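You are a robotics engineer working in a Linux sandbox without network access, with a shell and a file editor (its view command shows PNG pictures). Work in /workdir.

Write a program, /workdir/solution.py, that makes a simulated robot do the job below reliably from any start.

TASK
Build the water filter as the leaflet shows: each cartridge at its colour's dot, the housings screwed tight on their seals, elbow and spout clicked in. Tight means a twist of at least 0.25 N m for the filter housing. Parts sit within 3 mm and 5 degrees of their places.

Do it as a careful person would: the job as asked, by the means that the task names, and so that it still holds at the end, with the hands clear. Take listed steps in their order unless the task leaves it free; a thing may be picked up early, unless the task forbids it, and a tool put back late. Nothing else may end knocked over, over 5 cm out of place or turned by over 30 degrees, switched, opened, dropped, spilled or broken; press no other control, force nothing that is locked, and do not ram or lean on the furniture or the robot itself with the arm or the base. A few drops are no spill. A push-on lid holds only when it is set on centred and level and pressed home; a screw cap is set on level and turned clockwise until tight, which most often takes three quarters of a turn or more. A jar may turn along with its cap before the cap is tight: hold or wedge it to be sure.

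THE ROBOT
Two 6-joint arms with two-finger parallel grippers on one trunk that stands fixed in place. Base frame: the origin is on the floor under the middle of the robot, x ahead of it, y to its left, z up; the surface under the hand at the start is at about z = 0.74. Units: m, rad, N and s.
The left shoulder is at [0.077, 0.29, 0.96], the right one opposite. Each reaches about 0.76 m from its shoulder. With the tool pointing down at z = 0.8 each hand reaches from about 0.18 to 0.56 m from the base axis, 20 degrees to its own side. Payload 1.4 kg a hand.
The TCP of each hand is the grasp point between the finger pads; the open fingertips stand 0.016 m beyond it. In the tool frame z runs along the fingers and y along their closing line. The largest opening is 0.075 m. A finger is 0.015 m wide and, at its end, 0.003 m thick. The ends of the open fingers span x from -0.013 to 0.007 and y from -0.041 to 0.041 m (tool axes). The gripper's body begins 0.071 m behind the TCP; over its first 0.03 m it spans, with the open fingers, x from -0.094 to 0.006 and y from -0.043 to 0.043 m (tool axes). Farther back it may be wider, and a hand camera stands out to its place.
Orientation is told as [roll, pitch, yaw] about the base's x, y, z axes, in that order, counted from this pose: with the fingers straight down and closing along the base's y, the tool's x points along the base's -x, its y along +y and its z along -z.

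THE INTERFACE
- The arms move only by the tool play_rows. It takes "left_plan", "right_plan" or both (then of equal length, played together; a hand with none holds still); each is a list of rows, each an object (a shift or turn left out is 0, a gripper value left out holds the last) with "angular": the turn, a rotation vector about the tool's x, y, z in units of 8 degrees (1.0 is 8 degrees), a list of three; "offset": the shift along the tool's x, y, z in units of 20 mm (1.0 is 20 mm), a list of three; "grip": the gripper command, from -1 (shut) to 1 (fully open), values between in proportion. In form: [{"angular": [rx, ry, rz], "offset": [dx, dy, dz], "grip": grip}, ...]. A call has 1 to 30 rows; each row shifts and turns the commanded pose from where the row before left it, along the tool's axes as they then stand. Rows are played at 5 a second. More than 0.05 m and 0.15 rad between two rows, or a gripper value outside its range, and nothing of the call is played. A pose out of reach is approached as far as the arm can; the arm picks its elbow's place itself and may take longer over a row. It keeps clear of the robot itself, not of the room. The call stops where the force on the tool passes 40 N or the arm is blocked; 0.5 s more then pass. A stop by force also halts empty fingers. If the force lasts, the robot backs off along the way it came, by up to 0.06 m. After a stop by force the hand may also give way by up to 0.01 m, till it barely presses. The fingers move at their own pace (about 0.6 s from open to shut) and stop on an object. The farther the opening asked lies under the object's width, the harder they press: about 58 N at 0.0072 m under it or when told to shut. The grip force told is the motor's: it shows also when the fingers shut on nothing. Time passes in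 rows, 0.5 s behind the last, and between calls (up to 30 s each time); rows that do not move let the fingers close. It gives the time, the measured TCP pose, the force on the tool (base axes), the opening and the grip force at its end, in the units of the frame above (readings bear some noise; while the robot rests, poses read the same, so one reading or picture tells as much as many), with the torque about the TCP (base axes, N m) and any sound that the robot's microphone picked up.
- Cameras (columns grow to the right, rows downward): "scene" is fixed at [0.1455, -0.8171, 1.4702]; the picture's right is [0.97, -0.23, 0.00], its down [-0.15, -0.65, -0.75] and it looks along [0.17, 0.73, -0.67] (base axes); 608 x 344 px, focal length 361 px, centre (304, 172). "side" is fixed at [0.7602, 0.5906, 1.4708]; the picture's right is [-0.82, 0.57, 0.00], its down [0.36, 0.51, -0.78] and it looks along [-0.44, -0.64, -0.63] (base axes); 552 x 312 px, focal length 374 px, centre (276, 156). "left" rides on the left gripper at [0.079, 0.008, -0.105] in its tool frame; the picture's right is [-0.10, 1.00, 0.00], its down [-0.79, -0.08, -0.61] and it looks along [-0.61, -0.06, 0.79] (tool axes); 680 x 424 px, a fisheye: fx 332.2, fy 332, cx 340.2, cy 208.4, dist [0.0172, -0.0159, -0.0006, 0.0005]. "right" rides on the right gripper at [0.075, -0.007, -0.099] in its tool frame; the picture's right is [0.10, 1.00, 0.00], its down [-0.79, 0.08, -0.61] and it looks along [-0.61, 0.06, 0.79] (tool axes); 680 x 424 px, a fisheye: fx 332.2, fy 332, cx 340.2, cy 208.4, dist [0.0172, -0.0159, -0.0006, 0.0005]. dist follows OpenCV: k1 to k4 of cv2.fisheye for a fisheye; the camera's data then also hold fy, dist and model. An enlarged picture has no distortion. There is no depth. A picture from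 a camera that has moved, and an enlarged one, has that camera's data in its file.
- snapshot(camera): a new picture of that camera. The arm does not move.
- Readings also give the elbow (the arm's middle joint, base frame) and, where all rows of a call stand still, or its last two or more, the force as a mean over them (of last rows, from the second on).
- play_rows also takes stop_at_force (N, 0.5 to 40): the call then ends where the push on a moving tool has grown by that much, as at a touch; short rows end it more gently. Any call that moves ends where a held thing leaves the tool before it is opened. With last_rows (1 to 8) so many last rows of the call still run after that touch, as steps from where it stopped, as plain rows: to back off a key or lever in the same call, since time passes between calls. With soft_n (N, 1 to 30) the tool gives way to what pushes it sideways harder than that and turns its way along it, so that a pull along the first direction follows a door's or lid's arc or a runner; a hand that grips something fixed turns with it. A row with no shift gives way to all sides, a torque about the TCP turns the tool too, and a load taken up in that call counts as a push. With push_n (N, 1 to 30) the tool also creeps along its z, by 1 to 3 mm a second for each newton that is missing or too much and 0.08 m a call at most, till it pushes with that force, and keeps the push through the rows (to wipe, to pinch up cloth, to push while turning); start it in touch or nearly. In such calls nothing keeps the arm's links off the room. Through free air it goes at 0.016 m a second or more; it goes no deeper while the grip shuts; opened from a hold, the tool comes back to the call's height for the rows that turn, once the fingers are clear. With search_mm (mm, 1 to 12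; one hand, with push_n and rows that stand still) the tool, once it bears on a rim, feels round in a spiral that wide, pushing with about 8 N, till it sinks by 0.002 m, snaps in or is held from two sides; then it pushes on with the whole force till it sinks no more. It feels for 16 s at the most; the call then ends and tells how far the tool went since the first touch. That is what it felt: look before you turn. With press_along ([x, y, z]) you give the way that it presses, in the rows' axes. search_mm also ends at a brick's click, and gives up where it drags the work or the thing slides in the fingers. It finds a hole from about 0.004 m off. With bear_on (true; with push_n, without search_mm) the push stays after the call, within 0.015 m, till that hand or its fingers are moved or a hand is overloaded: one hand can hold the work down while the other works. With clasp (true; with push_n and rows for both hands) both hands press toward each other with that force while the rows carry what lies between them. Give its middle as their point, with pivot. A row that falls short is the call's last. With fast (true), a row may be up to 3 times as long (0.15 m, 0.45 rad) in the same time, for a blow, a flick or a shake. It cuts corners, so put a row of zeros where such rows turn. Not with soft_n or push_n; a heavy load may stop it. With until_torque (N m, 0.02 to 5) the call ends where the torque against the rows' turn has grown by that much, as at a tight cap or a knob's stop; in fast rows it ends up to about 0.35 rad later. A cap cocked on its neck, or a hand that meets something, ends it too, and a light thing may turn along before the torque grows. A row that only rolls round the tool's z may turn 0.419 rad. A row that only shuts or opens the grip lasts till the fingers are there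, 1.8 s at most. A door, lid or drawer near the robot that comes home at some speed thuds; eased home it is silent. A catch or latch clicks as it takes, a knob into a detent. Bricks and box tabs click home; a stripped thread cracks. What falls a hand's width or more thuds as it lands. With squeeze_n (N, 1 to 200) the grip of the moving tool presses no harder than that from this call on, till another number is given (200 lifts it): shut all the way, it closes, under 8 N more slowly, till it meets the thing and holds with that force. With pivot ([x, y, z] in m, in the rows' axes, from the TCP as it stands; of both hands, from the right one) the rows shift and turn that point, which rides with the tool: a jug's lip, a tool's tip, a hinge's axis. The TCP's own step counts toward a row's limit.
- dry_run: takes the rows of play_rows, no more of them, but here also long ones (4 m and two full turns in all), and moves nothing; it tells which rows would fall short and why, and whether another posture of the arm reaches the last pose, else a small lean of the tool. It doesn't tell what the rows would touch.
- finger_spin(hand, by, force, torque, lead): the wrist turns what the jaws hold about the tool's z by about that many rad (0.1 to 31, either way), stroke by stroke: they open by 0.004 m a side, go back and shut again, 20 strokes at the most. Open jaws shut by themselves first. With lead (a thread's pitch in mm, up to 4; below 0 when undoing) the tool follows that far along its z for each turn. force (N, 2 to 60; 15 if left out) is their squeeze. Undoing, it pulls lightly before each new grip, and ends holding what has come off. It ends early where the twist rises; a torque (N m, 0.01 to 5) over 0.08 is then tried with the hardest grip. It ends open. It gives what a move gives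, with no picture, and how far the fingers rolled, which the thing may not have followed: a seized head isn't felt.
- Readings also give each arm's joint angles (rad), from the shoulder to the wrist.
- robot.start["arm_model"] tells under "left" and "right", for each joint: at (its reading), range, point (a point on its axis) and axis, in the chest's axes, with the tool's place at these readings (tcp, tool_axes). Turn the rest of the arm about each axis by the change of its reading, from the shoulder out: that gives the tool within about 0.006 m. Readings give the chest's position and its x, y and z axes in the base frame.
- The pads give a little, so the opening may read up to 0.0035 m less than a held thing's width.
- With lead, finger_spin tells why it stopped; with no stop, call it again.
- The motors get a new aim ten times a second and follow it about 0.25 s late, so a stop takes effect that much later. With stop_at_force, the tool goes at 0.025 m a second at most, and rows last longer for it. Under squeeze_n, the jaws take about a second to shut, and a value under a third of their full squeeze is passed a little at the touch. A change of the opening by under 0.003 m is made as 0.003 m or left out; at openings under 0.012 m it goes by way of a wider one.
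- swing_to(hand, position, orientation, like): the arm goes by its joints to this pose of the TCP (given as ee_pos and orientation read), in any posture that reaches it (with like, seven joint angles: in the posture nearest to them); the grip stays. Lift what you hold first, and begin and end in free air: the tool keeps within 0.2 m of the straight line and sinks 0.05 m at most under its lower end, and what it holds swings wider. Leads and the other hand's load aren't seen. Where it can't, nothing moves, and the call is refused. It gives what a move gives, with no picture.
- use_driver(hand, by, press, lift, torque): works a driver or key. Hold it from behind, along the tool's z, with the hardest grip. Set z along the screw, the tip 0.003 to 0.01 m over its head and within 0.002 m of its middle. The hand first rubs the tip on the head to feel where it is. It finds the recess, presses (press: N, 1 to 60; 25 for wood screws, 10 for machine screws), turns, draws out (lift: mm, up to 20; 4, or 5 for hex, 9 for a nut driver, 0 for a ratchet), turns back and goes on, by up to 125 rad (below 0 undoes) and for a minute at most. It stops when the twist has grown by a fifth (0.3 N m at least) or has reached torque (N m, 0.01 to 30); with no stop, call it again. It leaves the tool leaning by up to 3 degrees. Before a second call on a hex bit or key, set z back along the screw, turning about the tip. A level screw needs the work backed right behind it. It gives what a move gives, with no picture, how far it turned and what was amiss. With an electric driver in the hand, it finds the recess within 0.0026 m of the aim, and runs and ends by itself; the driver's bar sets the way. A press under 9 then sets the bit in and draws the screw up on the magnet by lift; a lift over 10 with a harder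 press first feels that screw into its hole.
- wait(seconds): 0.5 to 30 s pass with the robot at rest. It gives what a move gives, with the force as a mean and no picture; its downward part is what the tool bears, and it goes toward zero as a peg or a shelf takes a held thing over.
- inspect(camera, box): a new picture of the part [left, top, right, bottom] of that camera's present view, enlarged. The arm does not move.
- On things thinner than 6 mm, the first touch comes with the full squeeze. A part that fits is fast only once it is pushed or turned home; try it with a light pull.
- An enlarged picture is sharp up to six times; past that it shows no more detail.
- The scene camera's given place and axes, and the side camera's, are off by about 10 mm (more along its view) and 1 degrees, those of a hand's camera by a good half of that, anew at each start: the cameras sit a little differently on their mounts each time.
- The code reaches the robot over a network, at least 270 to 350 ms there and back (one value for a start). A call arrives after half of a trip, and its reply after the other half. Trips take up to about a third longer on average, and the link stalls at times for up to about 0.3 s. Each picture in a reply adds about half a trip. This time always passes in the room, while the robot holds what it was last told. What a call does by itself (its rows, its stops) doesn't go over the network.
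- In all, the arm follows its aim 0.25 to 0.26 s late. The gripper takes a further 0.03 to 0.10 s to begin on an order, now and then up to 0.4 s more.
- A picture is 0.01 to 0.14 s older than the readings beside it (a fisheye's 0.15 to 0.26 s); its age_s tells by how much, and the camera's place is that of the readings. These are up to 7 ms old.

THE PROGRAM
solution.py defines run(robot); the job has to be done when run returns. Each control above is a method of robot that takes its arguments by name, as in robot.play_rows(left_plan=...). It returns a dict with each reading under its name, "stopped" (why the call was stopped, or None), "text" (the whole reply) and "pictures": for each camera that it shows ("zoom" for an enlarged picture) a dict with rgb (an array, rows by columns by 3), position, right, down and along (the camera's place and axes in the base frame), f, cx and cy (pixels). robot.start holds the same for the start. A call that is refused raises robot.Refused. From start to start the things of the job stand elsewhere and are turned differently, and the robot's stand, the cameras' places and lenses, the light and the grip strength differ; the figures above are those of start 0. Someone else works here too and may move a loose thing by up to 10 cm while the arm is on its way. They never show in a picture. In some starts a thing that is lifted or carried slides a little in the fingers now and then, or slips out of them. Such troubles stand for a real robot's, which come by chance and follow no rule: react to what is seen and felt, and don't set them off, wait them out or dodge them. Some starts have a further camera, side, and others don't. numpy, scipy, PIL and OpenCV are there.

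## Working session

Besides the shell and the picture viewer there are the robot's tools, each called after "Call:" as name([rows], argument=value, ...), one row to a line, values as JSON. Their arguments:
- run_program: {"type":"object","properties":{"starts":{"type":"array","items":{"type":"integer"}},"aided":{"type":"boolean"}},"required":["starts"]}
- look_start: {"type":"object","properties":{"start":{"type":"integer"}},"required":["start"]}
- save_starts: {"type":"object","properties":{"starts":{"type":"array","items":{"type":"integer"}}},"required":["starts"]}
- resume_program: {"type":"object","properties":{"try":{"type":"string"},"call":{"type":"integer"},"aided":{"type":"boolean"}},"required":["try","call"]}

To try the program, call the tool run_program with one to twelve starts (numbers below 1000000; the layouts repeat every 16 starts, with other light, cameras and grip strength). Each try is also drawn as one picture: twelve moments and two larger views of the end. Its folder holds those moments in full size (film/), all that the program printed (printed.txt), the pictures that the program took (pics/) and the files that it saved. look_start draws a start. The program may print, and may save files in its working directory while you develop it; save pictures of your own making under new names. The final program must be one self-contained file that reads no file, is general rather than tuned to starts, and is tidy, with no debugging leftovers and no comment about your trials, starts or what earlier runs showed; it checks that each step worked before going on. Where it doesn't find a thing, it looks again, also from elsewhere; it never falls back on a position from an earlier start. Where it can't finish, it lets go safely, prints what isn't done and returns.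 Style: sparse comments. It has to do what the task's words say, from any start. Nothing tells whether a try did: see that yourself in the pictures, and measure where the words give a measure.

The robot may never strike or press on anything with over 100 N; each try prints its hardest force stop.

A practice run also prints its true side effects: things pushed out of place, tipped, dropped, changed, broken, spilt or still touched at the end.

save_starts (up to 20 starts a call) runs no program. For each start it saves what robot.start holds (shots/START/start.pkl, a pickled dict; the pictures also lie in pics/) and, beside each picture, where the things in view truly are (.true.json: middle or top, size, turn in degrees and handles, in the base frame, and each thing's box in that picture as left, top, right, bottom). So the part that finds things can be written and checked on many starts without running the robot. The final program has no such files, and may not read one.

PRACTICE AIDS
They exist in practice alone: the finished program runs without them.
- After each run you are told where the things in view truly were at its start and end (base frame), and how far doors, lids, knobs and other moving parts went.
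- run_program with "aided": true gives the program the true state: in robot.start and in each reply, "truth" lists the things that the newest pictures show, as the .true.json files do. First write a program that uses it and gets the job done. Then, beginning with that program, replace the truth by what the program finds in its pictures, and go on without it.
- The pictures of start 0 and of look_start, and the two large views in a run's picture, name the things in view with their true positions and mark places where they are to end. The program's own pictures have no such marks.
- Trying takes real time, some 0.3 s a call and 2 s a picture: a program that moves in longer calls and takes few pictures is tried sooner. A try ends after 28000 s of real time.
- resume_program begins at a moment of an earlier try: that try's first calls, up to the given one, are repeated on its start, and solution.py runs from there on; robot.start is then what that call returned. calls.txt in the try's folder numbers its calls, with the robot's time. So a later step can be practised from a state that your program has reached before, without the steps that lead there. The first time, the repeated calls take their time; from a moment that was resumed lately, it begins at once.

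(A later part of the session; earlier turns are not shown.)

```bash
cd /workdir && cat src/e_arm.py src/h_job.py
```

```text
# ---------------------------------------------------------------- the arms

OPEN = 0.075
BAND = np.array([3.3, 12.5, 9, 9.5, 6, 5.5]) * 1e-3
STIFFNESS = np.array([80.0, 80, 80, 10, 10, 10])
FRICTION = BAND * STIFFNESS
FLEX = np.array([0, 0.3, 0.3, 5, 5, 5]) * 1e-3
BACKLASH = np.array([2.5, 1.5, 0.4, 0.4, 1.0, 0.5]) * 1e-3

# Balls round the links: the link, its place before and over the shoulder with all joints at zero, radius.
LINK_BALLS = np.array([
    [0, -0.02, -0.04, 0.05], [0, 0, 0, 0.05], [1, 0, 0.07, 0.045], [1, 0, 0.14, 0.045], [1, 0, 0.2, 0.048],
    [1, 0, 0.264, 0.058], [2, -0.05, 0.28, 0.052], [2, -0.06, 0.34, 0.043], [2, -0.06, 0.4, 0.043],
    [2, -0.06, 0.455, 0.043], [2, -0.06, 0.509, 0.048], [3, -0.085, 0.545, 0.038], [3, -0.112, 0.583, 0.044],
    [3, -0.06, 0.583, 0.044]])
LINK_MASS = np.array([0, 0, 0.3, 0.3, 0.3, 0.3, 0.2, 0.2, 0.2, 0.2, 0.2, 0.2, 0.25, 0.4])
# Balls in a finger: x, distance behind its inner face, z, radius.
FINGER_BALLS = np.array([[x, y, z, r] for z, y, r, xs in (
    (0.0135, 0.001, 0.0025, (0.004, -0.0035)), (0.005, 0.0015, 0.0032, (0.003, -0.005, -0.012)),
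    (-0.004, 0.003, 0.004, (0.002, -0.009, -0.02)), (-0.015, 0.0045, 0.005, (0.001, -0.013, -0.027)),
    (-0.027, 0.008, 0.007, (-0.001, -0.018, -0.035)), (-0.042, 0.012, 0.01, (-0.004, -0.027, -0.05)),
    (-0.06, 0.016, 0.013, (-0.006, -0.033, -0.06, -0.085))) for x in xs])
BODY_BALLS = np.array(
    [[x, y, -0.082, 0.014] for x in np.linspace(-0.083, -0.005, 5) for y in (-0.032, 0.032)]
    + [[x, y, -0.086, 0.017] for x in (-0.079, -0.044, -0.009) for y in (-0.011, 0.011)]
    + [[-0.044, 0, -0.12, 0.042], [0.008, 0, -0.128, 0.016], [0.034, 0, -0.128, 0.016], [0.06, 0, -0.128, 0.016],
       [0.091, 0, -0.121, 0.032]])


def hand_balls(width):
    balls = np.vstack([FINGER_BALLS, FINGER_BALLS * [1, -1, 1, 1], BODY_BALLS])
    side = np.repeat([0.5, -0.5, 0], [len(FINGER_BALLS)] * 2 + [len(BODY_BALLS)])
    return balls[:, :3] + (side * width)[..., None] * EY, balls[:, 3]


class Arm:
    """One arm: its readings, its commanded joints, and how its true joints differ from the read ones."""

    def __init__(self, name, start):
        self.name, self.side = name, 1 if name == 'left' else -1
        self.chest = pose(Rotation.from_matrix(np.array(start['chest axes']).T).as_matrix(), start['chest position'])
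        self.model = start['arm_model'][name]
        self.chain = self.motors = Chain(self.model, self.chest)
        zero = self.chain.frames(np.zeros(6))
        shoulder = apply(zero[1], self.chain.point[1])
        self.links = [(int(k), apply(inv(zero[int(k)]), shoulder + self.chest[:3, :3] @ [x, 0, z]))
                      for k, x, z, _ in LINK_BALLS]
        self.offset, self.trim, self.flex, self.backlash = np.zeros(6), np.zeros(6), FLEX, BACKLASH
        self.read(start)
        self.lens = View(start['pictures'][name])
        self.mount = inv(self.chain.fk(self.reading)) @ self.lens.T
        self.aim, self.sense, self.torque = self.reading.copy(), np.zeros(6), np.zeros(6)
        self.held, self.grasp, self.span = None, None, 0.0

    def read(self, reply):
        q = np.array(reply[self.name + '_joint angles'])[Chain.USED]
        R = Rotation.from_euler('xyz', reply[self.name + '_orientation']).as_matrix() @ DOWN
        T = self.motors.fk(q)
        weight = np.array([3.0, 3.0, 3.0, 0.8, 0.8, 0.8]) * 1e3
        J = self.motors.jacobian(q, T[:3, 3]) * weight[:, None]
        miss = np.r_[reply[self.name + '_ee_pos'] - T[:3, 3], rotvec(R @ T[:3, :3].T)] * weight
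        self.reading = q + np.linalg.solve(J.T @ J + np.eye(6) * 1e6, J.T @ miss)
        self.width = reply[self.name + '_gripper_width']
        self.force = np.array(reply[self.name + '_force'])
        self.moment = np.array(reply[self.name + '_moment'])

    def footing(self, x):
        """A small move of the whole arm about its foot."""
        return shift(self.motors.point[0]) @ nudge(x) @ shift(-self.motors.point[0])

    def link_places(self, frames):
        return np.stack([apply(frames[k], p) for k, p in self.links], -2)

    def weight_torque(self, q):
        frames = self.chain.frames(q)
        hand = apply(frames[-1] @ self.chain.home, [-0.035, 0, -0.09])
        places = np.concatenate([self.link_places(frames), hand[..., None, :]], -2)
        borne = np.r_[LINK_MASS, 0.75] * (np.r_[LINK_BALLS[:, 0], 5] >= np.arange(6)[:, None])
        points, axes = self.chain.axes(q)
        lever = borne @ places - borne.sum(1)[:, None] * points
        return dot(np.cross(lever, -9.81 * EZ), axes)

    def error(self, q, sense):
        """sense: the way that each joint last moved. The trim holds near the posture in which it was measured."""
        return self.offset + self.trim + self.flex * (self.weight_torque(q) - self.torque) - self.backlash * sense

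    @property
    def q(self):
        return self.reading + self.error(self.reading, self.sense)

    @property
    def T(self):
        return self.chain.fk(self.q)

    def strength(self, q, at):
        """The hardest downward push at a point that the soft joints give before the robot takes the arm for blocked."""
        points, axes = self.chain.axes(q)
        lead = axes * (np.cross(axes, at - points)[..., 2] / STIFFNESS)[..., None]
        trail = np.cross(lead, self.chain.fk(q)[..., None, :3, 3] - points).sum(-2)
        return 1 / np.maximum(lengths(trail) / 0.1, lengths(lead.sum(-2)) / 0.3)

    def balls(self, q, width=None, load=None):
        """Middles and radii of the balls round the links, the hand and its load."""
        hand, radii = hand_balls(self.width if width is None else width)
        if load is None and self.held:
            load = self.held.balls_from(self.grasp)
        if load is not None and len(load):
            hand, radii = np.vstack([hand, load[:, :3]]), np.r_[radii, load[:, 3]]
        frames = self.chain.frames(q)
        places = np.concatenate([self.link_places(frames), apply(frames[-1] @ self.chain.home, hand)], -2)
        return places, np.r_[LINK_BALLS[:, 3], radii]


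# ---------------------------------------------------------------- the room

class Solid:
    """A box (three half sizes) or a cylinder along z (radius and half length)."""

    def __init__(self, T, half):
        self.T, self.half = T, np.asarray(half, float)

    def moved(self, T):
        return Solid(T @ self.T, self.half)

    def distance(self, p):
        x, y, z = np.moveaxis(np.abs((p - self.T[:3, 3]) @ self.T[:3, :3]), -1, 0)
        d = [each - half for each, half in zip([x, y, z] if len(self.half) == 3 else [np.sqrt(x * x + y * y), z], self.half)]
        return np.sqrt(sum(np.maximum(each, 0) ** 2 for each in d)) + np.minimum(np.max(d, 0), 0)


def box(low, high):
    low, high = np.asarray(low, float), np.asarray(high, float)
    return Solid(shift((low + high) / 2), (high - low) / 2)


def rod(a, b, r):
    a, b = np.asarray(a, float), np.asarray(b, float)
    return Solid(frame(b - a, [0.3, 0.9, 0.1], (a + b) / 2), [r, norm(b - a) / 2])


def ball_gaps(a, ra, b, rb):
    """Least gap between two sets of balls, for each pose."""
    if a.ndim == 3 and len(a) > 50:
        b = np.broadcast_to(b, a.shape[:1] + b.shape[-2:])
        return np.concatenate([ball_gaps(a[k:k + 50], ra, b[k:k + 50], rb) for k in range(0, len(a), 50)])
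    square = dot(a, a)[..., :, None] + dot(b, b)[..., None, :] - 2 * a @ np.swapaxes(b, -1, -2)
    return (np.sqrt(np.abs(square, out=square), out=square) - (ra[:, None] + rb)).min((-1, -2))


def arm_gaps(a, ra, b, rb):
    """The same for the two arms, whose links the robot keeps farther apart than their hands."""
    padded = lambda r: r + 0.013 * (np.arange(len(r)) < len(LINK_BALLS))
    return ball_gaps(a, padded(ra), b, padded(rb))


def solid_gaps(places, radii, solids, far=0.05):
    """Least gap between balls and the table or these solids, for each pose."""
    flat, r = places.reshape(-1, 3), np.broadcast_to(radii, places.shape[:-1]).ravel()
    least = np.minimum(flat[:, 2] - r - TABLE, far)
    square = dot(flat, flat)
    for solid in solids:
        c = solid.T[:3, 3]
        near = np.flatnonzero(square - 2 * flat @ c + c @ c < (norm(solid.half) + r + far) ** 2)
        least[near] = np.minimum(least[near], solid.distance(flat[near]) - r[near])
    return least.reshape(places.shape[:-1]).min(-1)


TRUNK = [box([-0.08, -0.455, 0.795], [0.17, 0.455, 0.868]), rod([-0.04, 0, 0.86], [-0.04, 0, 1.7], 0.04)]


class Space:
    """The free room of one arm among solids and the other arm."""

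    def __init__(self, arm, solids, other=None, width=None, load=None):
        self.arm, self.solids, self.width, self.load = arm, TRUNK + list(solids), width, load
        self.other = other

    def clearance(self, q, margin=0.02):
        q = np.atleast_2d(q)
        out = np.full(len(q), -1.0)
        reachable = np.flatnonzero(self.arm.chain.margin(q) > margin)
        for part in np.array_split(reachable, len(reachable) // 400 + 1):
            if not len(part):
                continue
            places, radii = self.arm.balls(q[part], self.width, self.load)
            least = solid_gaps(places[:, 4:], radii[4:], self.solids)
            hand = len(LINK_BALLS)
            least = np.minimum(least, ball_gaps(places[:, hand:], radii[hand:], places[:, :9], radii[:9]))
            if self.other is not None:
                least = np.minimum(least, arm_gaps(places, radii, *self.other))
            out[part] = least
        return out

    def clearance_at(self, T):
        return self.clearance(self.arm.chain.ik(T))

    def passable(self, a, b, need):
        """need: the clearance wanted at a, on the way, and at b."""
        length = joint_length(b - a)
        t = np.linspace(0, 1, int(length / 0.015) + 3)
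        wanted = np.minimum(need[1], np.minimum(need[0] + 0.15 * t * length, need[2] + 0.15 * (1 - t) * length))
        q = a + t[:, None] * (b - a)
        return all((self.clearance(q[k::4], -0.5) >= wanted[k::4]).all() for k in (2, 0, 1, 3) if k < len(q))

    def route(self, a, b, rng, room=0.02):
        """Joint waypoints of a free way from a to b, or None."""
        nodes = np.array([a, b])
        blocked, checked = set(), set()
        for batch in range(5):
            need = np.minimum(self.clearance(nodes, -0.5) - 0.002, room)
            cost = joint_length(nodes[:, None] - nodes) + 0.03 + 4 * (room - need)
            for _ in range(150):
                for i, j in blocked:
                    cost[i, j] = cost[j, i] = np.inf
                way = shortest_way(cost)
                if way is None:
                    break
                for i, j in zip(way[:-1], way[1:]):
                    if (i, j) in checked:
                        continue
                    if not self.passable(nodes[i], nodes[j], (need[i], room, need[j])):
                        blocked.add((i, j))
                        break
                    checked.add((i, j))
                else:
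                    return nodes[way]
            nodes = np.vstack([nodes, self.detours(a, b, rng, room + 0.005, batch),
                               *(self.exits(end, rng, room, batch) for end in (a, b))])
        return None

    def detours(self, a, b, rng, room, wider):
        chain, n = self.arm.chain, 120
        t = np.clip(rng.uniform(-0.4, 1.4, (n, 1)), 0, 1)
        T = chain.fk(a + t * (b - a) + rng.normal(0, 0.08 * wider, (n, 6)))
        T[:, :3, 3] += (rng.normal(0, 0.02 + 0.02 * wider, (n, 3)) + EZ * rng.uniform(0, 0.16, (n, 1))
                        - T[:, :3, 2] * rng.uniform(0, 0.08, (n, 1)))
        q = chain.ik(T)
        return q[self.clearance(q) >= room][:14 + 8 * wider]

    def exits(self, q, rng, room, wider):
        """Freer postures that can be got to straight from a narrow place."""
        T, here = self.arm.chain.fk(q), self.clearance(q, -0.5)[0]
        if here > room + 0.005:
            return np.zeros((0, 6))
        near = q + rng.normal(size=(200, 6)) * rng.uniform(0.02, 0.25, (200, 1))
        if not wider:
            near = self.arm.chain.ik(np.array([move(T, d) for move in (backed, raised) for d in (0.03, 0.06, 0.12)]))
        free = self.clearance(near)
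        order = [k for k in np.argsort(joint_length(near - q) - 8 * np.minimum(free, room + 0.005))[:25] if free[k] > here + 0.003]
        good = (near[k] for k in order if self.passable(q, near[k], (here - 0.002, room, free[k] - 0.002)))
        return np.reshape(list(islice(good, 3)), (-1, 6))


def joint_length(dq):
    return np.sqrt(((dq * [0.5, 0.5, 0.4, 0.25, 0.2, 0.15]) ** 2).sum(-1))


def shortest_way(cost):
    """Nodes from the first to the second."""
    total, before = cost[0].copy(), np.zeros(len(cost), int)
    for _ in range(4):
        through = total[:, None] + cost
        better = through.min(0) < total - 1e-9
        before[better], total[better] = through.argmin(0)[better], through.min(0)[better]
    if not np.isfinite(total[1]):
        return None
    way = [1]
    while way[-1]:
        way.append(int(before[way[-1]]))
    return way[::-1]


# ---------------------------------------------------------------- looking and getting about

WORK_AREA = np.stack(grid(np.arange(0.18, 0.72, 0.04), np.arange(-0.62, 0.63, 0.04), [TABLE + 0.02]), 1)
UNSEEN = [box([0.15, -1, 0.7], [0.9, 1, 0.865]),
          Solid(shift([0.57, 0, TABLE]) @ spin(0.63, EY) @ shift([0.2, 0, 0.17]), [0.2, 0.6, 0.17])]


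class Cell(Rig):
    """The robot among the things that it knows of."""

    def __init__(self, robot):
        super().__init__(robot)
        self.things, self.unseen = [], UNSEEN

    def solids(self, skip=()):
        known = [t for t in self.things if t.T is not None and t not in skip and all(a.held is not t for a in self.arms)]
        return self.unseen + [s.moved(t.T) for t in known for s in t.solids]

    def parked(self, arm):
        return arm.chain.ik(tool_down([0.27, 0.43 * arm.side, 1.06], 0.4 * arm.side, 0.3))

    def space(self, arm, skip=(), alone=False, berth=0.0, **shape):
        """alone: as it is once the other arm is parked; berth: more room for that arm."""
        other = self.other(arm)
        places, radii = other.balls(self.parked(other) if alone else other.q)
        return Space(arm, self.solids(skip), (places, radii + berth), **shape)

    def go(self, arm, q, make_way=True):
        """Takes the arm through free air to these joint angles."""
        for berth in (0.0, 0.01, 0.02):
            way = self.find_way(arm, q, make_way, berth)
            legs = [np.linspace(a, b, int(joint_length(b - a) / 0.1) + 2)[1:] for a, b in zip(way[:-1], way[1:])]
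            try:
                return self.follow(arm, np.vstack([np.vstack([leg, leg[-1]]) for leg in legs]))
            except Short as short:
                note(short)
        raise Short(f'the {arm.name} arm keeps falling short')

    def find_way(self, arm, q, make_way, berth):
        space, other = self.space(arm, berth=berth), self.other(arm)
        if np.isnan(q).any():
            raise Trouble(f'a pose is out of reach of the {arm.name} arm')
        if joint_length(q - arm.q) > 0.12:
            arm.trim = np.zeros(6)
        make_way = make_way and joint_length(other.q - self.parked(other)) > 0.03
        in_way = make_way and (berth or arm_gaps(*arm.balls(q), *space.other) < 0.02)
        way = None if in_way else space.route(arm.q, q, self.rng)
        if way is None and make_way:
            self.park(other)
            return self.find_way(arm, q, False, berth)
        for room in (0.008, 0.004):
            way = space.route(arm.q, q, self.rng, room) if way is None else way
        if way is None:
            raise Trouble(f'no free way for the {arm.name} arm')
        return way

    def park(self, arm):
        if joint_length(arm.q - self.parked(arm)) > 0.03:
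            self.go(arm, self.parked(arm), make_way=False)

    def park_both(self):
        for arm in self.arms:
            self.go(arm, self.parked(arm))

    def viewpoints(self, space, targets, near, far, low=0.15, count=250):
        """Joint angles of free poses whose camera looks at one of the targets, and the cameras' poses."""
        arm, rng, n = space.arm, self.rng, 30 * count
        targets = np.atleast_2d(targets)
        up, azimuth = rng.uniform(low, 1, n), rng.uniform(-np.pi, np.pi, n)
        back = np.stack([np.sqrt(1 - up ** 2) * np.cos(azimuth), np.sqrt(1 - up ** 2) * np.sin(azimuth), up], 1)
        eye = targets[rng.integers(len(targets), size=n)] + back * rng.uniform(near, far, (n, 1))
        cameras = frame(-back, rng.normal(size=(n, 3)), eye) @ spin(-0.22, EX)
        q = arm.chain.ik(cameras @ inv(arm.mount))
        keep = np.flatnonzero((arm.chain.margin(q) > 0.06) & (np.abs(q[:, 0]) < 1.4))[:2 * count]
        keep = keep[space.clearance(q[keep]) > 0.025][:count]
        return q[keep], cameras[keep]

    def scan(self, cells, count, near=0.28, far=0.4):
        """Pictures that show these places, each from several sides."""
        options, shown = [], []
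        for arm in self.arms:
            if arm.held:
                continue
            q, cameras = self.viewpoints(self.space(arm, alone=True), cells, near, far, low=0.6)
            block_gripper(arm.lens, inv(arm.mount), OPEN)
            p = apply(inv(cameras), cells)
            depth = lengths(p)
            ray = unit(cameras[:, None, :3, 3] - cells)
            worth = arm.lens.clear(arm.lens.pixel(p), depth) * np.minimum(1, near / depth) ** 2 * ray[..., 2]
            sides = np.maximum(0, 0.35 + ray[..., :2] @ np.array([[1, -1, 0, 0], [0, 0, 1, -1]]))
            options += [(arm, each) for each in q]
            shown.append(worth[..., None] * sides)
        shown, total, chosen = np.concatenate(shown), 0, []
        for _ in range(min(count, len(options))):
            both = total + shown
            best = (np.sqrt(both).sum((1, 2)) + 2 * np.sqrt(both.sum(2)).sum(1)).argmax()
            total, shown[best] = both[best], 0
            chosen.append(options[best])
        return self.visit(chosen)

    def visit(self, stops, at=None, size=0.1):
        """A picture from each of these (arm, joint angles) that can be got to."""
        views = []
        for arm in self.arms:
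            own = [q for a, q in stops if a is arm]
            while own:
                q = own.pop(int(np.argmin([joint_length(q - arm.q) for q in own])))
                try:
                    self.go(arm, q)
                except Trouble:
                    continue
                views.append(self.look(arm, at, size))
        return views

    def calibrate(self, views):
        """Finds the base, and learns from its pictures where the hands and their cameras truly are."""
        for arm in self.arms:
            own = [v for v in views if v.arm is arm]
            fit_mount(arm, own[:6])
        base, sightings = None, {}
        for attempt in range(4):
            for view in views:
                view.T = camera_pose(view)
            if base is None:
                base = find_base(views)
            if base is None:
                views += self.scan(WORK_AREA[np.abs(WORK_AREA[:, 1]) < 0.3], 4)
                continue
            base = self.learn(views, sightings, base)
            wanted = [(arm, q) for arm in self.arms for q in self.new_postures(arm, base, sightings)]
            if not wanted:
                break
            views += self.visit(wanted)
            base = self.learn(views, sightings, base)
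        if base is None:
            raise Trouble('the base was not found')
        for view in views:
            view.T = camera_pose(view)
        return base

    def learn(self, views, sightings, base):
        for doubt in (1.0, 0.5):
            for view in views:
                view.T = camera_pose(view)
                if view not in sightings and shown_points(view, base, base_outline) > 70:
                    X, fit = sight_base(view, base, doubt)
                    if fit.share > 0.65 and fit.count > 70:
                        sightings[view] = view, X, fit.info
            base = calibrate(self.arms, list(sightings.values()), base)
        return base

    def new_postures(self, arm, base, sightings):
        """Looks at the base from postures unlike those that it was seen from."""
        known = [view.reading for view in sightings if view.arm is arm]
        if len(known) >= 8:
            return []
        q, _ = self.viewpoints(self.space(arm, alone=True), apply(base, SEATS + EZ * 0.03), 0.2, 0.32, low=0.5)
        chosen = []
        for _ in range(min(9 - len(known), len(q))):
            apart = lengths((q[:, None] - np.array(known + chosen + [arm.q])) * [1, 1, 1, 1, 1, 0.5])
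            chosen.append(q[apart.min(1).argmax()])
        return chosen
```

```bash
cd /workdir && cat src/e_parts.py src/dev1.py
```

```text
# ---------------------------------------------------------------- the things

def upright(z=0.0):
    return shift([0, 0, TABLE + z])


def lying(middle, height, side=1, slope=0.0):
    """On its side, with this point of it over the origin."""
    return upright(height) @ spin(side * np.pi / 2, EX) @ spin(slope, EX) @ shift(-np.asarray(middle, float))


def both(axis):
    return [axis, -axis]


def about(axis, first):
    return turned(first, axis, np.radians(np.arange(0, 360, 30)))


def pinches(points, closings, along, angles, depths, width, cost=0.0):
    """Holds that close along these axes: rows of the tool's pose in the part's frame, the width, and a cost.

    At angle 0 the fingers point against along; depth is how far beyond the TCP the point lies.
    """
    points, closings, along = np.atleast_2d(points), np.atleast_2d(closings), np.asarray(along, float)
    i, k, angle, depth = grid(np.arange(len(closings)), np.arange(len(points)), np.radians(angles), depths)
    poses = frame(-along, np.cross(closings[i], -along), points[k]) @ spin(angle, EY) @ shift(0.001 * EX - depth[:, None] * EZ)
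    return np.c_[poses.reshape(-1, 16), np.full(len(k), width), cost + 3000 * depth ** 2]


class Holds:
    def __init__(self, *rows):
        self.rows = np.vstack(rows)
        self.poses, self.width, self.cost = self.rows[:, :16].reshape(-1, 4, 4), self.rows[:, 16], self.rows[:, 17]

    def moved(self, T):
        return Holds(np.c_[(T @ self.poses).reshape(-1, 16), self.rows[:, 16:]])

    def costing(self, cost):
        return Holds(np.c_[self.rows[:, :17], cost])

    def clear_of(self, solids):
        """Those in which the shut fingers touch nothing else of the part, and from which they get clear of it."""
        places, radii = hand_balls(0.03)
        free = np.min([solid.distance(apply(backed(self.poses), places)) - radii for solid in solids], (0, 2)) > 0.01
        for z, side in zip(*grid(np.linspace(0.0165, -0.03, 20), [0.5, -0.5])):
            far = np.interp(-z, -FINGER[:, 0], FINGER[:, 2]) - 0.0015
            pad = apply(self.poses, np.linspace([far, 0, z], [FINGER_FRONT + 0.0015, 0, z], 8))
            pad += side * (self.width[:, None, None] + 0.002) * self.poses[:, None, :3, 1]
            free &= np.min([solid.distance(pad) for solid in solids], (0, 2)) > 0
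        return Holds(self.rows[free])


class Thing:
    """Something in the room: T is its pose, or None while it isn't known.

    rests: the poses in which it can lie at the origin, each with how far it may be turned either way.
    """
    solids, rests, colour, reach, sure = [], [], None, 0.03, 0.6

    def __init__(self, name):
        self.name, self.T, self.mounted = name, None, False

    @property
    def middle(self):
        return apply(inv(self.rests[0][0]), [0, 0, self.rests[0][0][2, 3]])


class Leaflet(Thing):
    SLOPE, WIDE, LONG = 0.63, 0.21, 0.327
    CARD = spin(SLOPE, EY)
    solids = [box([0, -WIDE, 0], [0.004, WIDE, LONG]).moved(CARD), box([0.03, -WIDE, 0], [0.3, WIDE, 0.03])]
    rests, reach = [(upright(), 0.7)], 0.21

    def outline(self, eye):
        o, t = Outline(eye), np.linspace(0.02, 0.98, 40)[:, None]
        up = self.CARD[:3, 2]
        o.add(EY * self.WIDE * (2 * t - 1), EY, -up, LIGHT)
        for side in (1, -1):
            o.add(side * self.WIDE * EY + up * self.LONG * t[:24], up, side * EY, ANY)
        return o.table()


class Rest(Thing):
    coloured = [box([-0.125, y, 0], [0.125, y + 0.009, 0.009]) for y in (-0.019, 0.01)]
    solids = coloured + [box([x, -0.01, 0], [x + 0.012, 0.01, 0.012]) for x in (-0.125, 0.113)]
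    rests, reach, colour = [(upright(), np.pi / 2)], 0.13, 'wood'

    def outline(self, eye):
        o = Outline(eye)
        for y, side in ((0.019, 1), (0.01, -1), (-0.01, 1), (-0.019, -1)):
            z = 0.001 if side * (eye[1] - y) > 0 else 0.0085
            o.add([[x, y, z] for x in np.linspace(-0.11, 0.11, 16)], EX, side * EY, WOOD)
            for end in (1, -1):
                z = 0.001 if end * eye[0] > 0.125 else 0.0085
                o.add([[0.125 * end, y - side * d, z] for d in (0.002, 0.004)], EY, end * EX, WOOD)
        return o.table()


class Part(Thing):
    """A thing to fit: its z axis points up, from its lower end, once it is in its seat (a pose on the base).

    It comes down from rise above the seat and is let go at hover above it, with this lean.
    """
    round, squeeze, play, room, foot, push = True, 40, 0.016, 0.0005, 0.008, 0
    seat, rise, hover, lean, done = None, 0.03, 0.0, np.eye(4), False
    give = [0.0003, 0.0003, 0.002, 0.02, 0.02, 0.1]

    def standings(self, views, seat):
        """The poses that it may have on its seat; it differs from one of them by about give."""
        return [seat]

    def balls_from(self, grasp):
        return np.hstack([apply(inv(grasp), self.balls[:, :3]), self.balls[:, 3:]])


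def ball_ring(z, radius, r, n):
    a = np.arange(n) * 2 * np.pi / n
    return np.stack(np.broadcast_arrays((radius - r) * np.cos(a), (radius - r) * np.sin(a), z, r), 1)


def ball_row(a, b, r):
    places = np.linspace(a, b, int(norm(np.subtract(b, a)) / (1.3 * r)) + 2)
    return np.hstack([places, np.full((len(places), 1), r)])


class Seal(Part):
    OUTER, INNER, HIGH = 0.0285, 0.0245, 0.004
    balls = ball_ring(HIGH / 2, OUTER, 0.002, 16)
    solids = [rod(a[:3], b[:3], 0.002) for a, b in zip(balls, np.roll(balls, 1, 0))]
    rests, colour, coloured = [(upright(0.009), 0), (upright(), 0)], 'red', solids
    holds = Holds(pinches([0.0265, 0, 0.002], both(EX), EZ, range(-50, 25, 5), [0.0105, 0.012], 0.004))
    squeeze, play, rise, hover, foot = 15, 0.011, 0.035, 0.025, 0.02
    HELD = np.array([0.0265, 0, 0.002])
    lean = shift(HELD) @ spin(-0.29, EY) @ shift(-HELD)
    give = [0.001, 0.001, 0.003, 0.08, 0.08, 1e-6]

    def standings(self, views, seat):
        return [seat, red_ring(views, raised(seat, 0.008), ball_ring(self.HIGH / 2, self.HELD[0], 0, 24)[:, :3])]

    def outline(self, eye):
        o = Outline(eye)
        o.rim(EZ * (self.HIGH - 0.0003), self.OUTER, EZ, RED, 40)
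        o.rim(EZ * 0.0003, self.OUTER, -EZ, RED, 40)
        for z, side in zip((self.HIGH - 0.0003, 0.0003), ('near', 'far') if eye[2] > 0 else ('far', 'near')):
            o.circle(EZ * z, self.INNER, RED, 40, EZ, side, hole=True)
        return o.table()


class Cartridge(Part):
    RADIUS, LONG = 0.0189, 0.098
    solids = [rod(0 * EZ, LONG * EZ, RADIUS)]
    balls = np.vstack([ball_row(EZ * RADIUS, EZ * (LONG - RADIUS), RADIUS), ball_ring(0.006, RADIUS, 0.006, 6),
                       ball_ring(LONG - 0.006, RADIUS, 0.006, 6)])
    rests, reach = [(upright(), 0), (lying(EZ * LONG / 2, RADIUS), np.pi / 2)], 0.055
    holds = Holds(*(pinches(EZ * z, EX, EZ, range(-180, 180, 10), [0.0, 0.006], 2 * 0.0189, cost)
                    for z, cost in ((0.078, 0), (0.086, 0.1), (0.06, 0.2), (0.035, 0.5), (0.018, 0.5))))
    foot, shade, give = RADIUS, None, [0.0015, 0.0015, 0.002, 0.015, 0.015, 1e-6]

    def standings(self, views, seat):
        return [seat, raised(seat, PEG_TOP - BOSS_TOP)]

    def outline(self, eye):
        o, tint = Outline(eye), GREEN if self.shade == 'green' else ANY
        o.flanks(0 * EZ, EZ * self.LONG, self.RADIUS, tint, 16)
        for z, axis in ((0, -EZ), (self.LONG, EZ)):
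            o.rim(EZ * z, self.RADIUS, axis, tint, 28, ANY)
            if unit(eye - EZ * z) @ axis > 0.3:
                o.circle(EZ * z, 0.0087, ANY, 14)
        return o.table()


class Housing(Part):
    COLLAR, COLLAR_TOP, RADIUS, LONG = 0.0292, 0.02, 0.028, 0.117
    solids = [rod(EZ * COLLAR_TOP, EZ * LONG, RADIUS), rod(0 * EZ, EZ * COLLAR_TOP, COLLAR)]
    balls = np.vstack([ball_row(EZ * COLLAR, EZ * (LONG - RADIUS), RADIUS), ball_ring(0.008, COLLAR, 0.008, 8),
                       ball_ring(LONG - 0.009, RADIUS, 0.009, 8)])
    rests = [(lying(EZ * LONG / 2, 0.0287, 1, 0.012), np.pi / 2), (lying(EZ * LONG / 2, 0.0287, -1, -0.012), np.pi / 2),
             (upright(), 0), (upright(LONG) @ spin(np.pi, EX), 0)]
    colour, coloured, reach = 'clear', solids[:1], 0.07
    holds = Holds(*(pinches(EZ * z, EX, EZ, range(-180, 180, 10), [0.0, 0.007], 2 * 0.028, cost)
                    for z, cost in ((0.095, 0), (0.075, 0.1), (0.055, 0.3), (0.035, 0.5))))
    rise, hover, foot, wound = 0.12, 0.0055, COLLAR, 0.0
    give = [0.0007, 0.0007, 0.002, 0.02, 0.02, 1e-6]

    def standings(self, views, seat):
        return [seat, raised(seat, self.hover)]

    def outline(self, eye):
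        o, top = Outline(eye), EZ * self.COLLAR_TOP
        o.rim(0 * EZ, self.COLLAR, -EZ, ANY, 36, ANY)
        o.rim(top, self.COLLAR, EZ, LIGHT, 36, ANY)
        o.flanks(0 * EZ, top, self.COLLAR, ANY, 4)
        o.solid(EZ * 0.001, top, self.COLLAR - 0.002)
        if unit(eye - top)[2] > 0.2:
            o.circle(top, 0.0247, ANY, 20)
        o.faint = True
        o.flanks(top, EZ * 0.112, self.RADIUS, ANY, 18)
        if unit(eye - EZ * self.LONG)[2] > 0.55:
            o.rim(EZ * 0.112, self.RADIUS, EZ, ANY, 28)
        else:
            o.rim(EZ * self.LONG, 0.0248, EZ, ANY, 28)
        return o.table()


STEM_R, STEM_LONG = 0.005, 0.018


class Elbow(Part):
    RADIUS, LONG, BRANCH, OUTLET = 0.008, 0.046, 0.037, 0.022
    solids = [rod(EZ * STEM_LONG, EZ * LONG, RADIUS), rod(0 * EZ, EZ * STEM_LONG, STEM_R),
              rod(EZ * BRANCH, [OUTLET + 0.002, 0, BRANCH], RADIUS)]
    balls = np.vstack([ball_row(EZ * STEM_R, EZ * STEM_LONG, STEM_R), ball_row(EZ * 0.025, EZ * 0.039, RADIUS),
                       ball_row([0.008, 0, BRANCH], [0.017, 0, BRANCH], RADIUS)])
    rests = [(lying([0.008, 0, 0.023], 0.008, side), np.pi) for side in (1, -1)]
    round, colour, coloured = False, 'blue', solids
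    AROUND, DEPTHS = range(-180, 180, 10), [0.003, 0.007, 0.01, 0.0125]
    holds = Holds(
        pinches([[0, 0, 0.036], [0.008, 0, 0.037]], both(EY), EZ, AROUND, DEPTHS, 0.016),
        pinches([0.008, 0, 0.037], both(EX), EZ, AROUND, DEPTHS, 0.032, 0.1),
        pinches(EZ * 0.024, about(EZ, EX), EZ, AROUND, DEPTHS, 0.016, 0.3),
        pinches([0.016, 0, 0.037], about(EX, EY), EX, AROUND, DEPTHS, 0.016, 0.5),
        pinches(EZ * 0.007, about(EZ, EX), EZ, AROUND, DEPTHS, 0.01, 0.4),
        pinches(EZ * LONG / 2, both(EZ), EX, AROUND, DEPTHS, LONG, 0.3)).clear_of(solids)
    play, push, seat = 0.012, 10, shift(PORTS['elbow'] + EZ * PLATE[2]) @ spin(np.pi)

    def outline(self, eye):
        o, fork, r = Outline(eye), EZ * self.BRANCH, self.RADIUS
        for a, b, radius, n in ((EZ * 0.0015, EZ * STEM_LONG, STEM_R, 8), (EZ * STEM_LONG, EZ * 0.045, r, 10),
                                (fork + EX * 0.003, fork + EX * self.OUTLET, r, 8)):
            o.flanks(a, b, radius, BLUE, n)
            o.solid(a, b, radius - 0.0003)
        o.solid(fork, fork + EX * (self.OUTLET + 0.002), 0.006)
        o.rim(0 * EZ, 0.0038, -EZ, BLUE, 12)
        o.rim(EZ * STEM_LONG, r, -EZ, BLUE, 16)
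        o.rim(EZ * self.LONG, 0.006, EZ, BLUE, 14)
        o.rim(fork + EX * self.OUTLET, r, EX, BLUE, 16)
        return o.table()


class Spout(Part):
    TUBE, COLLAR, BEND, STRAIGHT = 0.006, 0.0075, 0.042, 0.141
    ARC = EX * BEND + EZ * STRAIGHT + turned(-EX * BEND, EY, np.linspace(0, np.pi, 25)[:, None].ravel())
    NOZZLE = EX * 2 * BEND + EZ * np.array([[0.12], [0.131]])
    PIECES = [(EZ * 0.03, EZ * STRAIGHT, TUBE), (EZ * 0.001, EZ * STEM_LONG, STEM_R), (EZ * STEM_LONG, EZ * 0.03, COLLAR),
              (NOZZLE[0], NOZZLE[1], COLLAR), (NOZZLE[1], ARC[-1], TUBE), *zip(ARC[:-1:4], ARC[4::4], [TUBE] * 6)]
    solids = [rod(*piece) for piece in PIECES]
    balls = np.vstack([ball_row(EZ * STEM_R, EZ * STEM_LONG, STEM_R), ball_row(EZ * 0.025, EZ * STRAIGHT, COLLAR),
                       np.c_[ARC[2::2], [TUBE] * 12], np.c_[NOZZLE + EZ * 0.004, [COLLAR] * 2]])
    rests = [(lying([0.042, 0, 0.095], 0.007, side, 0.01 * side), np.pi) for side in (1, -1)]
    round, reach, sure = False, 0.11, 0.5
    holds = Holds(*(pinches(EZ * z, about(EZ, EX), EZ, range(-150, 160, 10), [0.004, 0.0105], 0.012, cost)
                    for z, cost in ((0.045, 0), (0.07, 0.1), (0.1, 0.3), (0.13, 0.5)))).clear_of(solids)
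    push, seat = 10, shift(PORTS['spout'] + EZ * PLATE[2])

    def outline(self, eye):
        o = Outline(eye)
        for z in (STEM_LONG, 0.03):
            o.circle(EZ * z, self.COLLAR, ANY, 12, side='near')
        o.faint = True
        for (a, b, r), n in zip(self.PIECES, (24, 8, 4, 3, 2)):
            o.flanks(a, b, r, ANY, n)
            o.solid(a, b, r - 0.0005)
        for a, b in zip(self.ARC[:-1], self.ARC[1:]):
            o.flanks(a, b, self.TUBE, ANY, 1)
        o.rim(0 * EZ, 0.004, -EZ, ANY, 12)
        o.rim(self.NOZZLE[0], self.COLLAR, -EZ, ANY, 12)
        return o.table()


class Base(Thing):
    solids = ([box(-PLATE * [1, 1, 0], PLATE)] + [rod(p, p + EZ * PORT_TOP, PORT_R) for p in PORTS.values()]
              + [rod(p, p + EZ * z, r) for p in SEATS for z, r in ((BOSS_TOP, BOSS_R), (PEG_TOP, PEG_R))])
    rests, reach = [(upright(), np.pi / 2)], 0.185

    def outline(self, eye):
        return base_outline(eye)
import pickle, time, base64, zlib, traceback
np.set_printoptions(precision=4, suppress=True, linewidth=200)
LOG=[]; NOTE=open('note.txt','w') if 'NOFILE' not in globals() else None; NCALL=[0]
def note(*a):
    print(f'[{NCALL[0]}]',*a,file=NOTE,flush=True)
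def packview(v):
    d={k:x for k,x in v.__dict__.items() if k not in ('soft','blocked','cache','arm')}
    d['arm']=v.arm.name; d['rgb']=cv2.imencode('.png',v.rgb)[1]
    return d
def drawfit(fit,name):
    out={}
    for view,place,rows,uv,n in fit.outlines():
        im=out.setdefault(id(view),view.rgb[:,:,::-1].copy())
        if len(rows):
            d,g=best_edges(*edge_peaks(view,uv,n,rows,2*view.zoom**.5),0,2*view.zoom**.5)
            for p,dd,gg in zip(uv,d,g):
                cv2.circle(im,tuple(int(round(a*4)) for a in p),5,(0,255,0) if abs(dd)<1.2 and gg>0.25 else (0,0,255),-1,cv2.LINE_AA,2)
    ims=list(out.values()); h=max(i.shape[0] for i in ims)
    cv2.imwrite(f'f{NCALL[0]:03d}_{name}.jpg',np.hstack([cv2.copyMakeBorder(i,0,h-i.shape[0],0,0,0) for i in ims]))
class Spy:
    def __init__(s,robot): s.r=robot; s.start=robot.start; s.Refused=robot.Refused; s.job=None; s.truth=None
    def __getattr__(s,name):
        def f(**k):
            NCALL[0]+=1
            r=getattr(s.r,name)(**k)
            if r.get('truth'): s.truth=r['truth']
            LOG.append(dict(n=NCALL[0],wall=time.time(),cpu=time.process_time(),name=name,k={a:(len(b) if a.endswith('plan') else b) for a,b in k.items()},r={a:b for a,b in r.items() if a not in('pictures',)}))
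            if r.get('stopped'): note('STOPPED',r['stopped'])
            for line in r.get('text','').splitlines():
                if any(w in line.lower() for w in ('click','sound','thud','heard','crack','microphone')): note('SOUND',line,[a for a in r if 'left' not in a and 'right' not in a])
            return r
        return f
def plain(o,job,top=False):
    if not top:
        if any(o is a for a in job.arms): return ('@arm',o.name)
        if any(o is t for t in job.things): return ('@thing',[o is t for t in job.things].index(True))
    if isinstance(o,(list,tuple)): return ('@seq',type(o).__name__,[plain(x,job) for x in o])
    if isinstance(o,dict): return ('@dict',[(plain(k,job),plain(v,job)) for k,v in o.items()])
    if type(o).__name__ in globals() and hasattr(o,'__dict__'):
        d={k:v for k,v in o.__dict__.items() if k not in('robot','fit','cache','soft','blocked','rgb','views') and not callable(v)}
        return ('@obj',type(o).__name__,{k:plain(v,job) for k,v in d.items()})
    return o
def revive(o,job):
    if isinstance(o,tuple):
        if o[0]=='@arm': return job.arms[HANDS.index(o[1])]
        if o[0]=='@thing': return job.things[o[1]]
        if o[0]=='@seq': return (list if o[1]=='list' else tuple)(revive(x,job) for x in o[2])
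        if o[0]=='@dict': return {revive(k,job):revive(v,job) for k,v in o[1]}
        if o[0]=='@obj':
            x=globals()[o[1]].__new__(globals()[o[1]]); x.__dict__.update({k:revive(v,job) for k,v in o[2].items()})
            if o[1]=='View': x.blocked=np.full((x.h,x.w),9.,np.float32)
            return x
    return o
def save(job):
    S=dict(n=NCALL[0],job=plain(job,job,True),arms=[plain(a,job,True) for a in job.arms],things=[plain(t,job,True) for t in job.things])
    open(f'ck{NCALL[0]:04d}.pkl','wb').write(zlib.compress(pickle.dumps(S))); note('CHECKPOINT')
def load(cls,robot,data):
    S=pickle.loads(zlib.decompress(data)); job=cls.__new__(cls); NCALL[0]=S['n']
    job.arms=[Arm.__new__(Arm) for _ in HANDS]; job.things=[globals()[t[1]].__new__(globals()[t[1]]) for t in S['things']]
    for x,o in zip(job.arms+job.things,S['arms']+S['things']): x.__dict__.update({k:revive(v,job) for k,v in o[2].items()})
    for a in job.arms: a.__dict__.setdefault('trim',np.zeros(6))
    for t in job.things: t.__dict__.setdefault('mounted',False)
    job.__dict__.update({k:revive(v,job) for k,v in S['job'][2].items() if k not in('arms','things')}); job.robot=robot
    return job
def begin(cls,robot):
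    robot=Spy(robot)
    job=load(cls,robot,base64.b64decode(STATE)) if 'STATE' in globals() else cls(robot)
    play=job.play
    def played(arm,aims,*a,**k):
        try: return play(arm,aims,*a,**k)
        finally: LOG[-1].update(arm=arm.name,aim=np.array(aims)[-1],reading=arm.reading.copy(),T=arm.T,J=arm.motors.jacobian(arm.reading,arm.motors.fk(arm.reading)[:3,3]))
    job.play=played
    return job
def true_of(job,name,cam='scene'):
    """true things by name, in the true base's frame (mm), with yaw"""
    r=job.call('snapshot',camera=cam); th=r.get('truth') or []
    b=[t for t in th if 'base' in t['name']]
    if b: job.trueB=pose(rot(EZ*np.radians(b[0]['yaw'])),b[0]['centre'][:2]+[.74])
    return [(t['name'][:14],(apply(inv(job.trueB),t['centre'])*1000).round(1).tolist(),t.get('yaw'),t.get('size')) for t in th if name in t['name']]
def finish():
    pickle.dump(LOG,open('log.pkl','wb'))
SHOTS=[]
def shot(c,at,flush=False,size=.045):
    ims=[c.look(a,at,size).rgb[:,:,::-1] for a in c.arms]; SHOTS.append(cv2.resize(np.vstack(ims),(300,600),interpolation=cv2.INTER_AREA))
    if flush: cv2.imwrite(f's{NCALL[0]:03d}.jpg',np.hstack(SHOTS)); SHOTS.clear()
```

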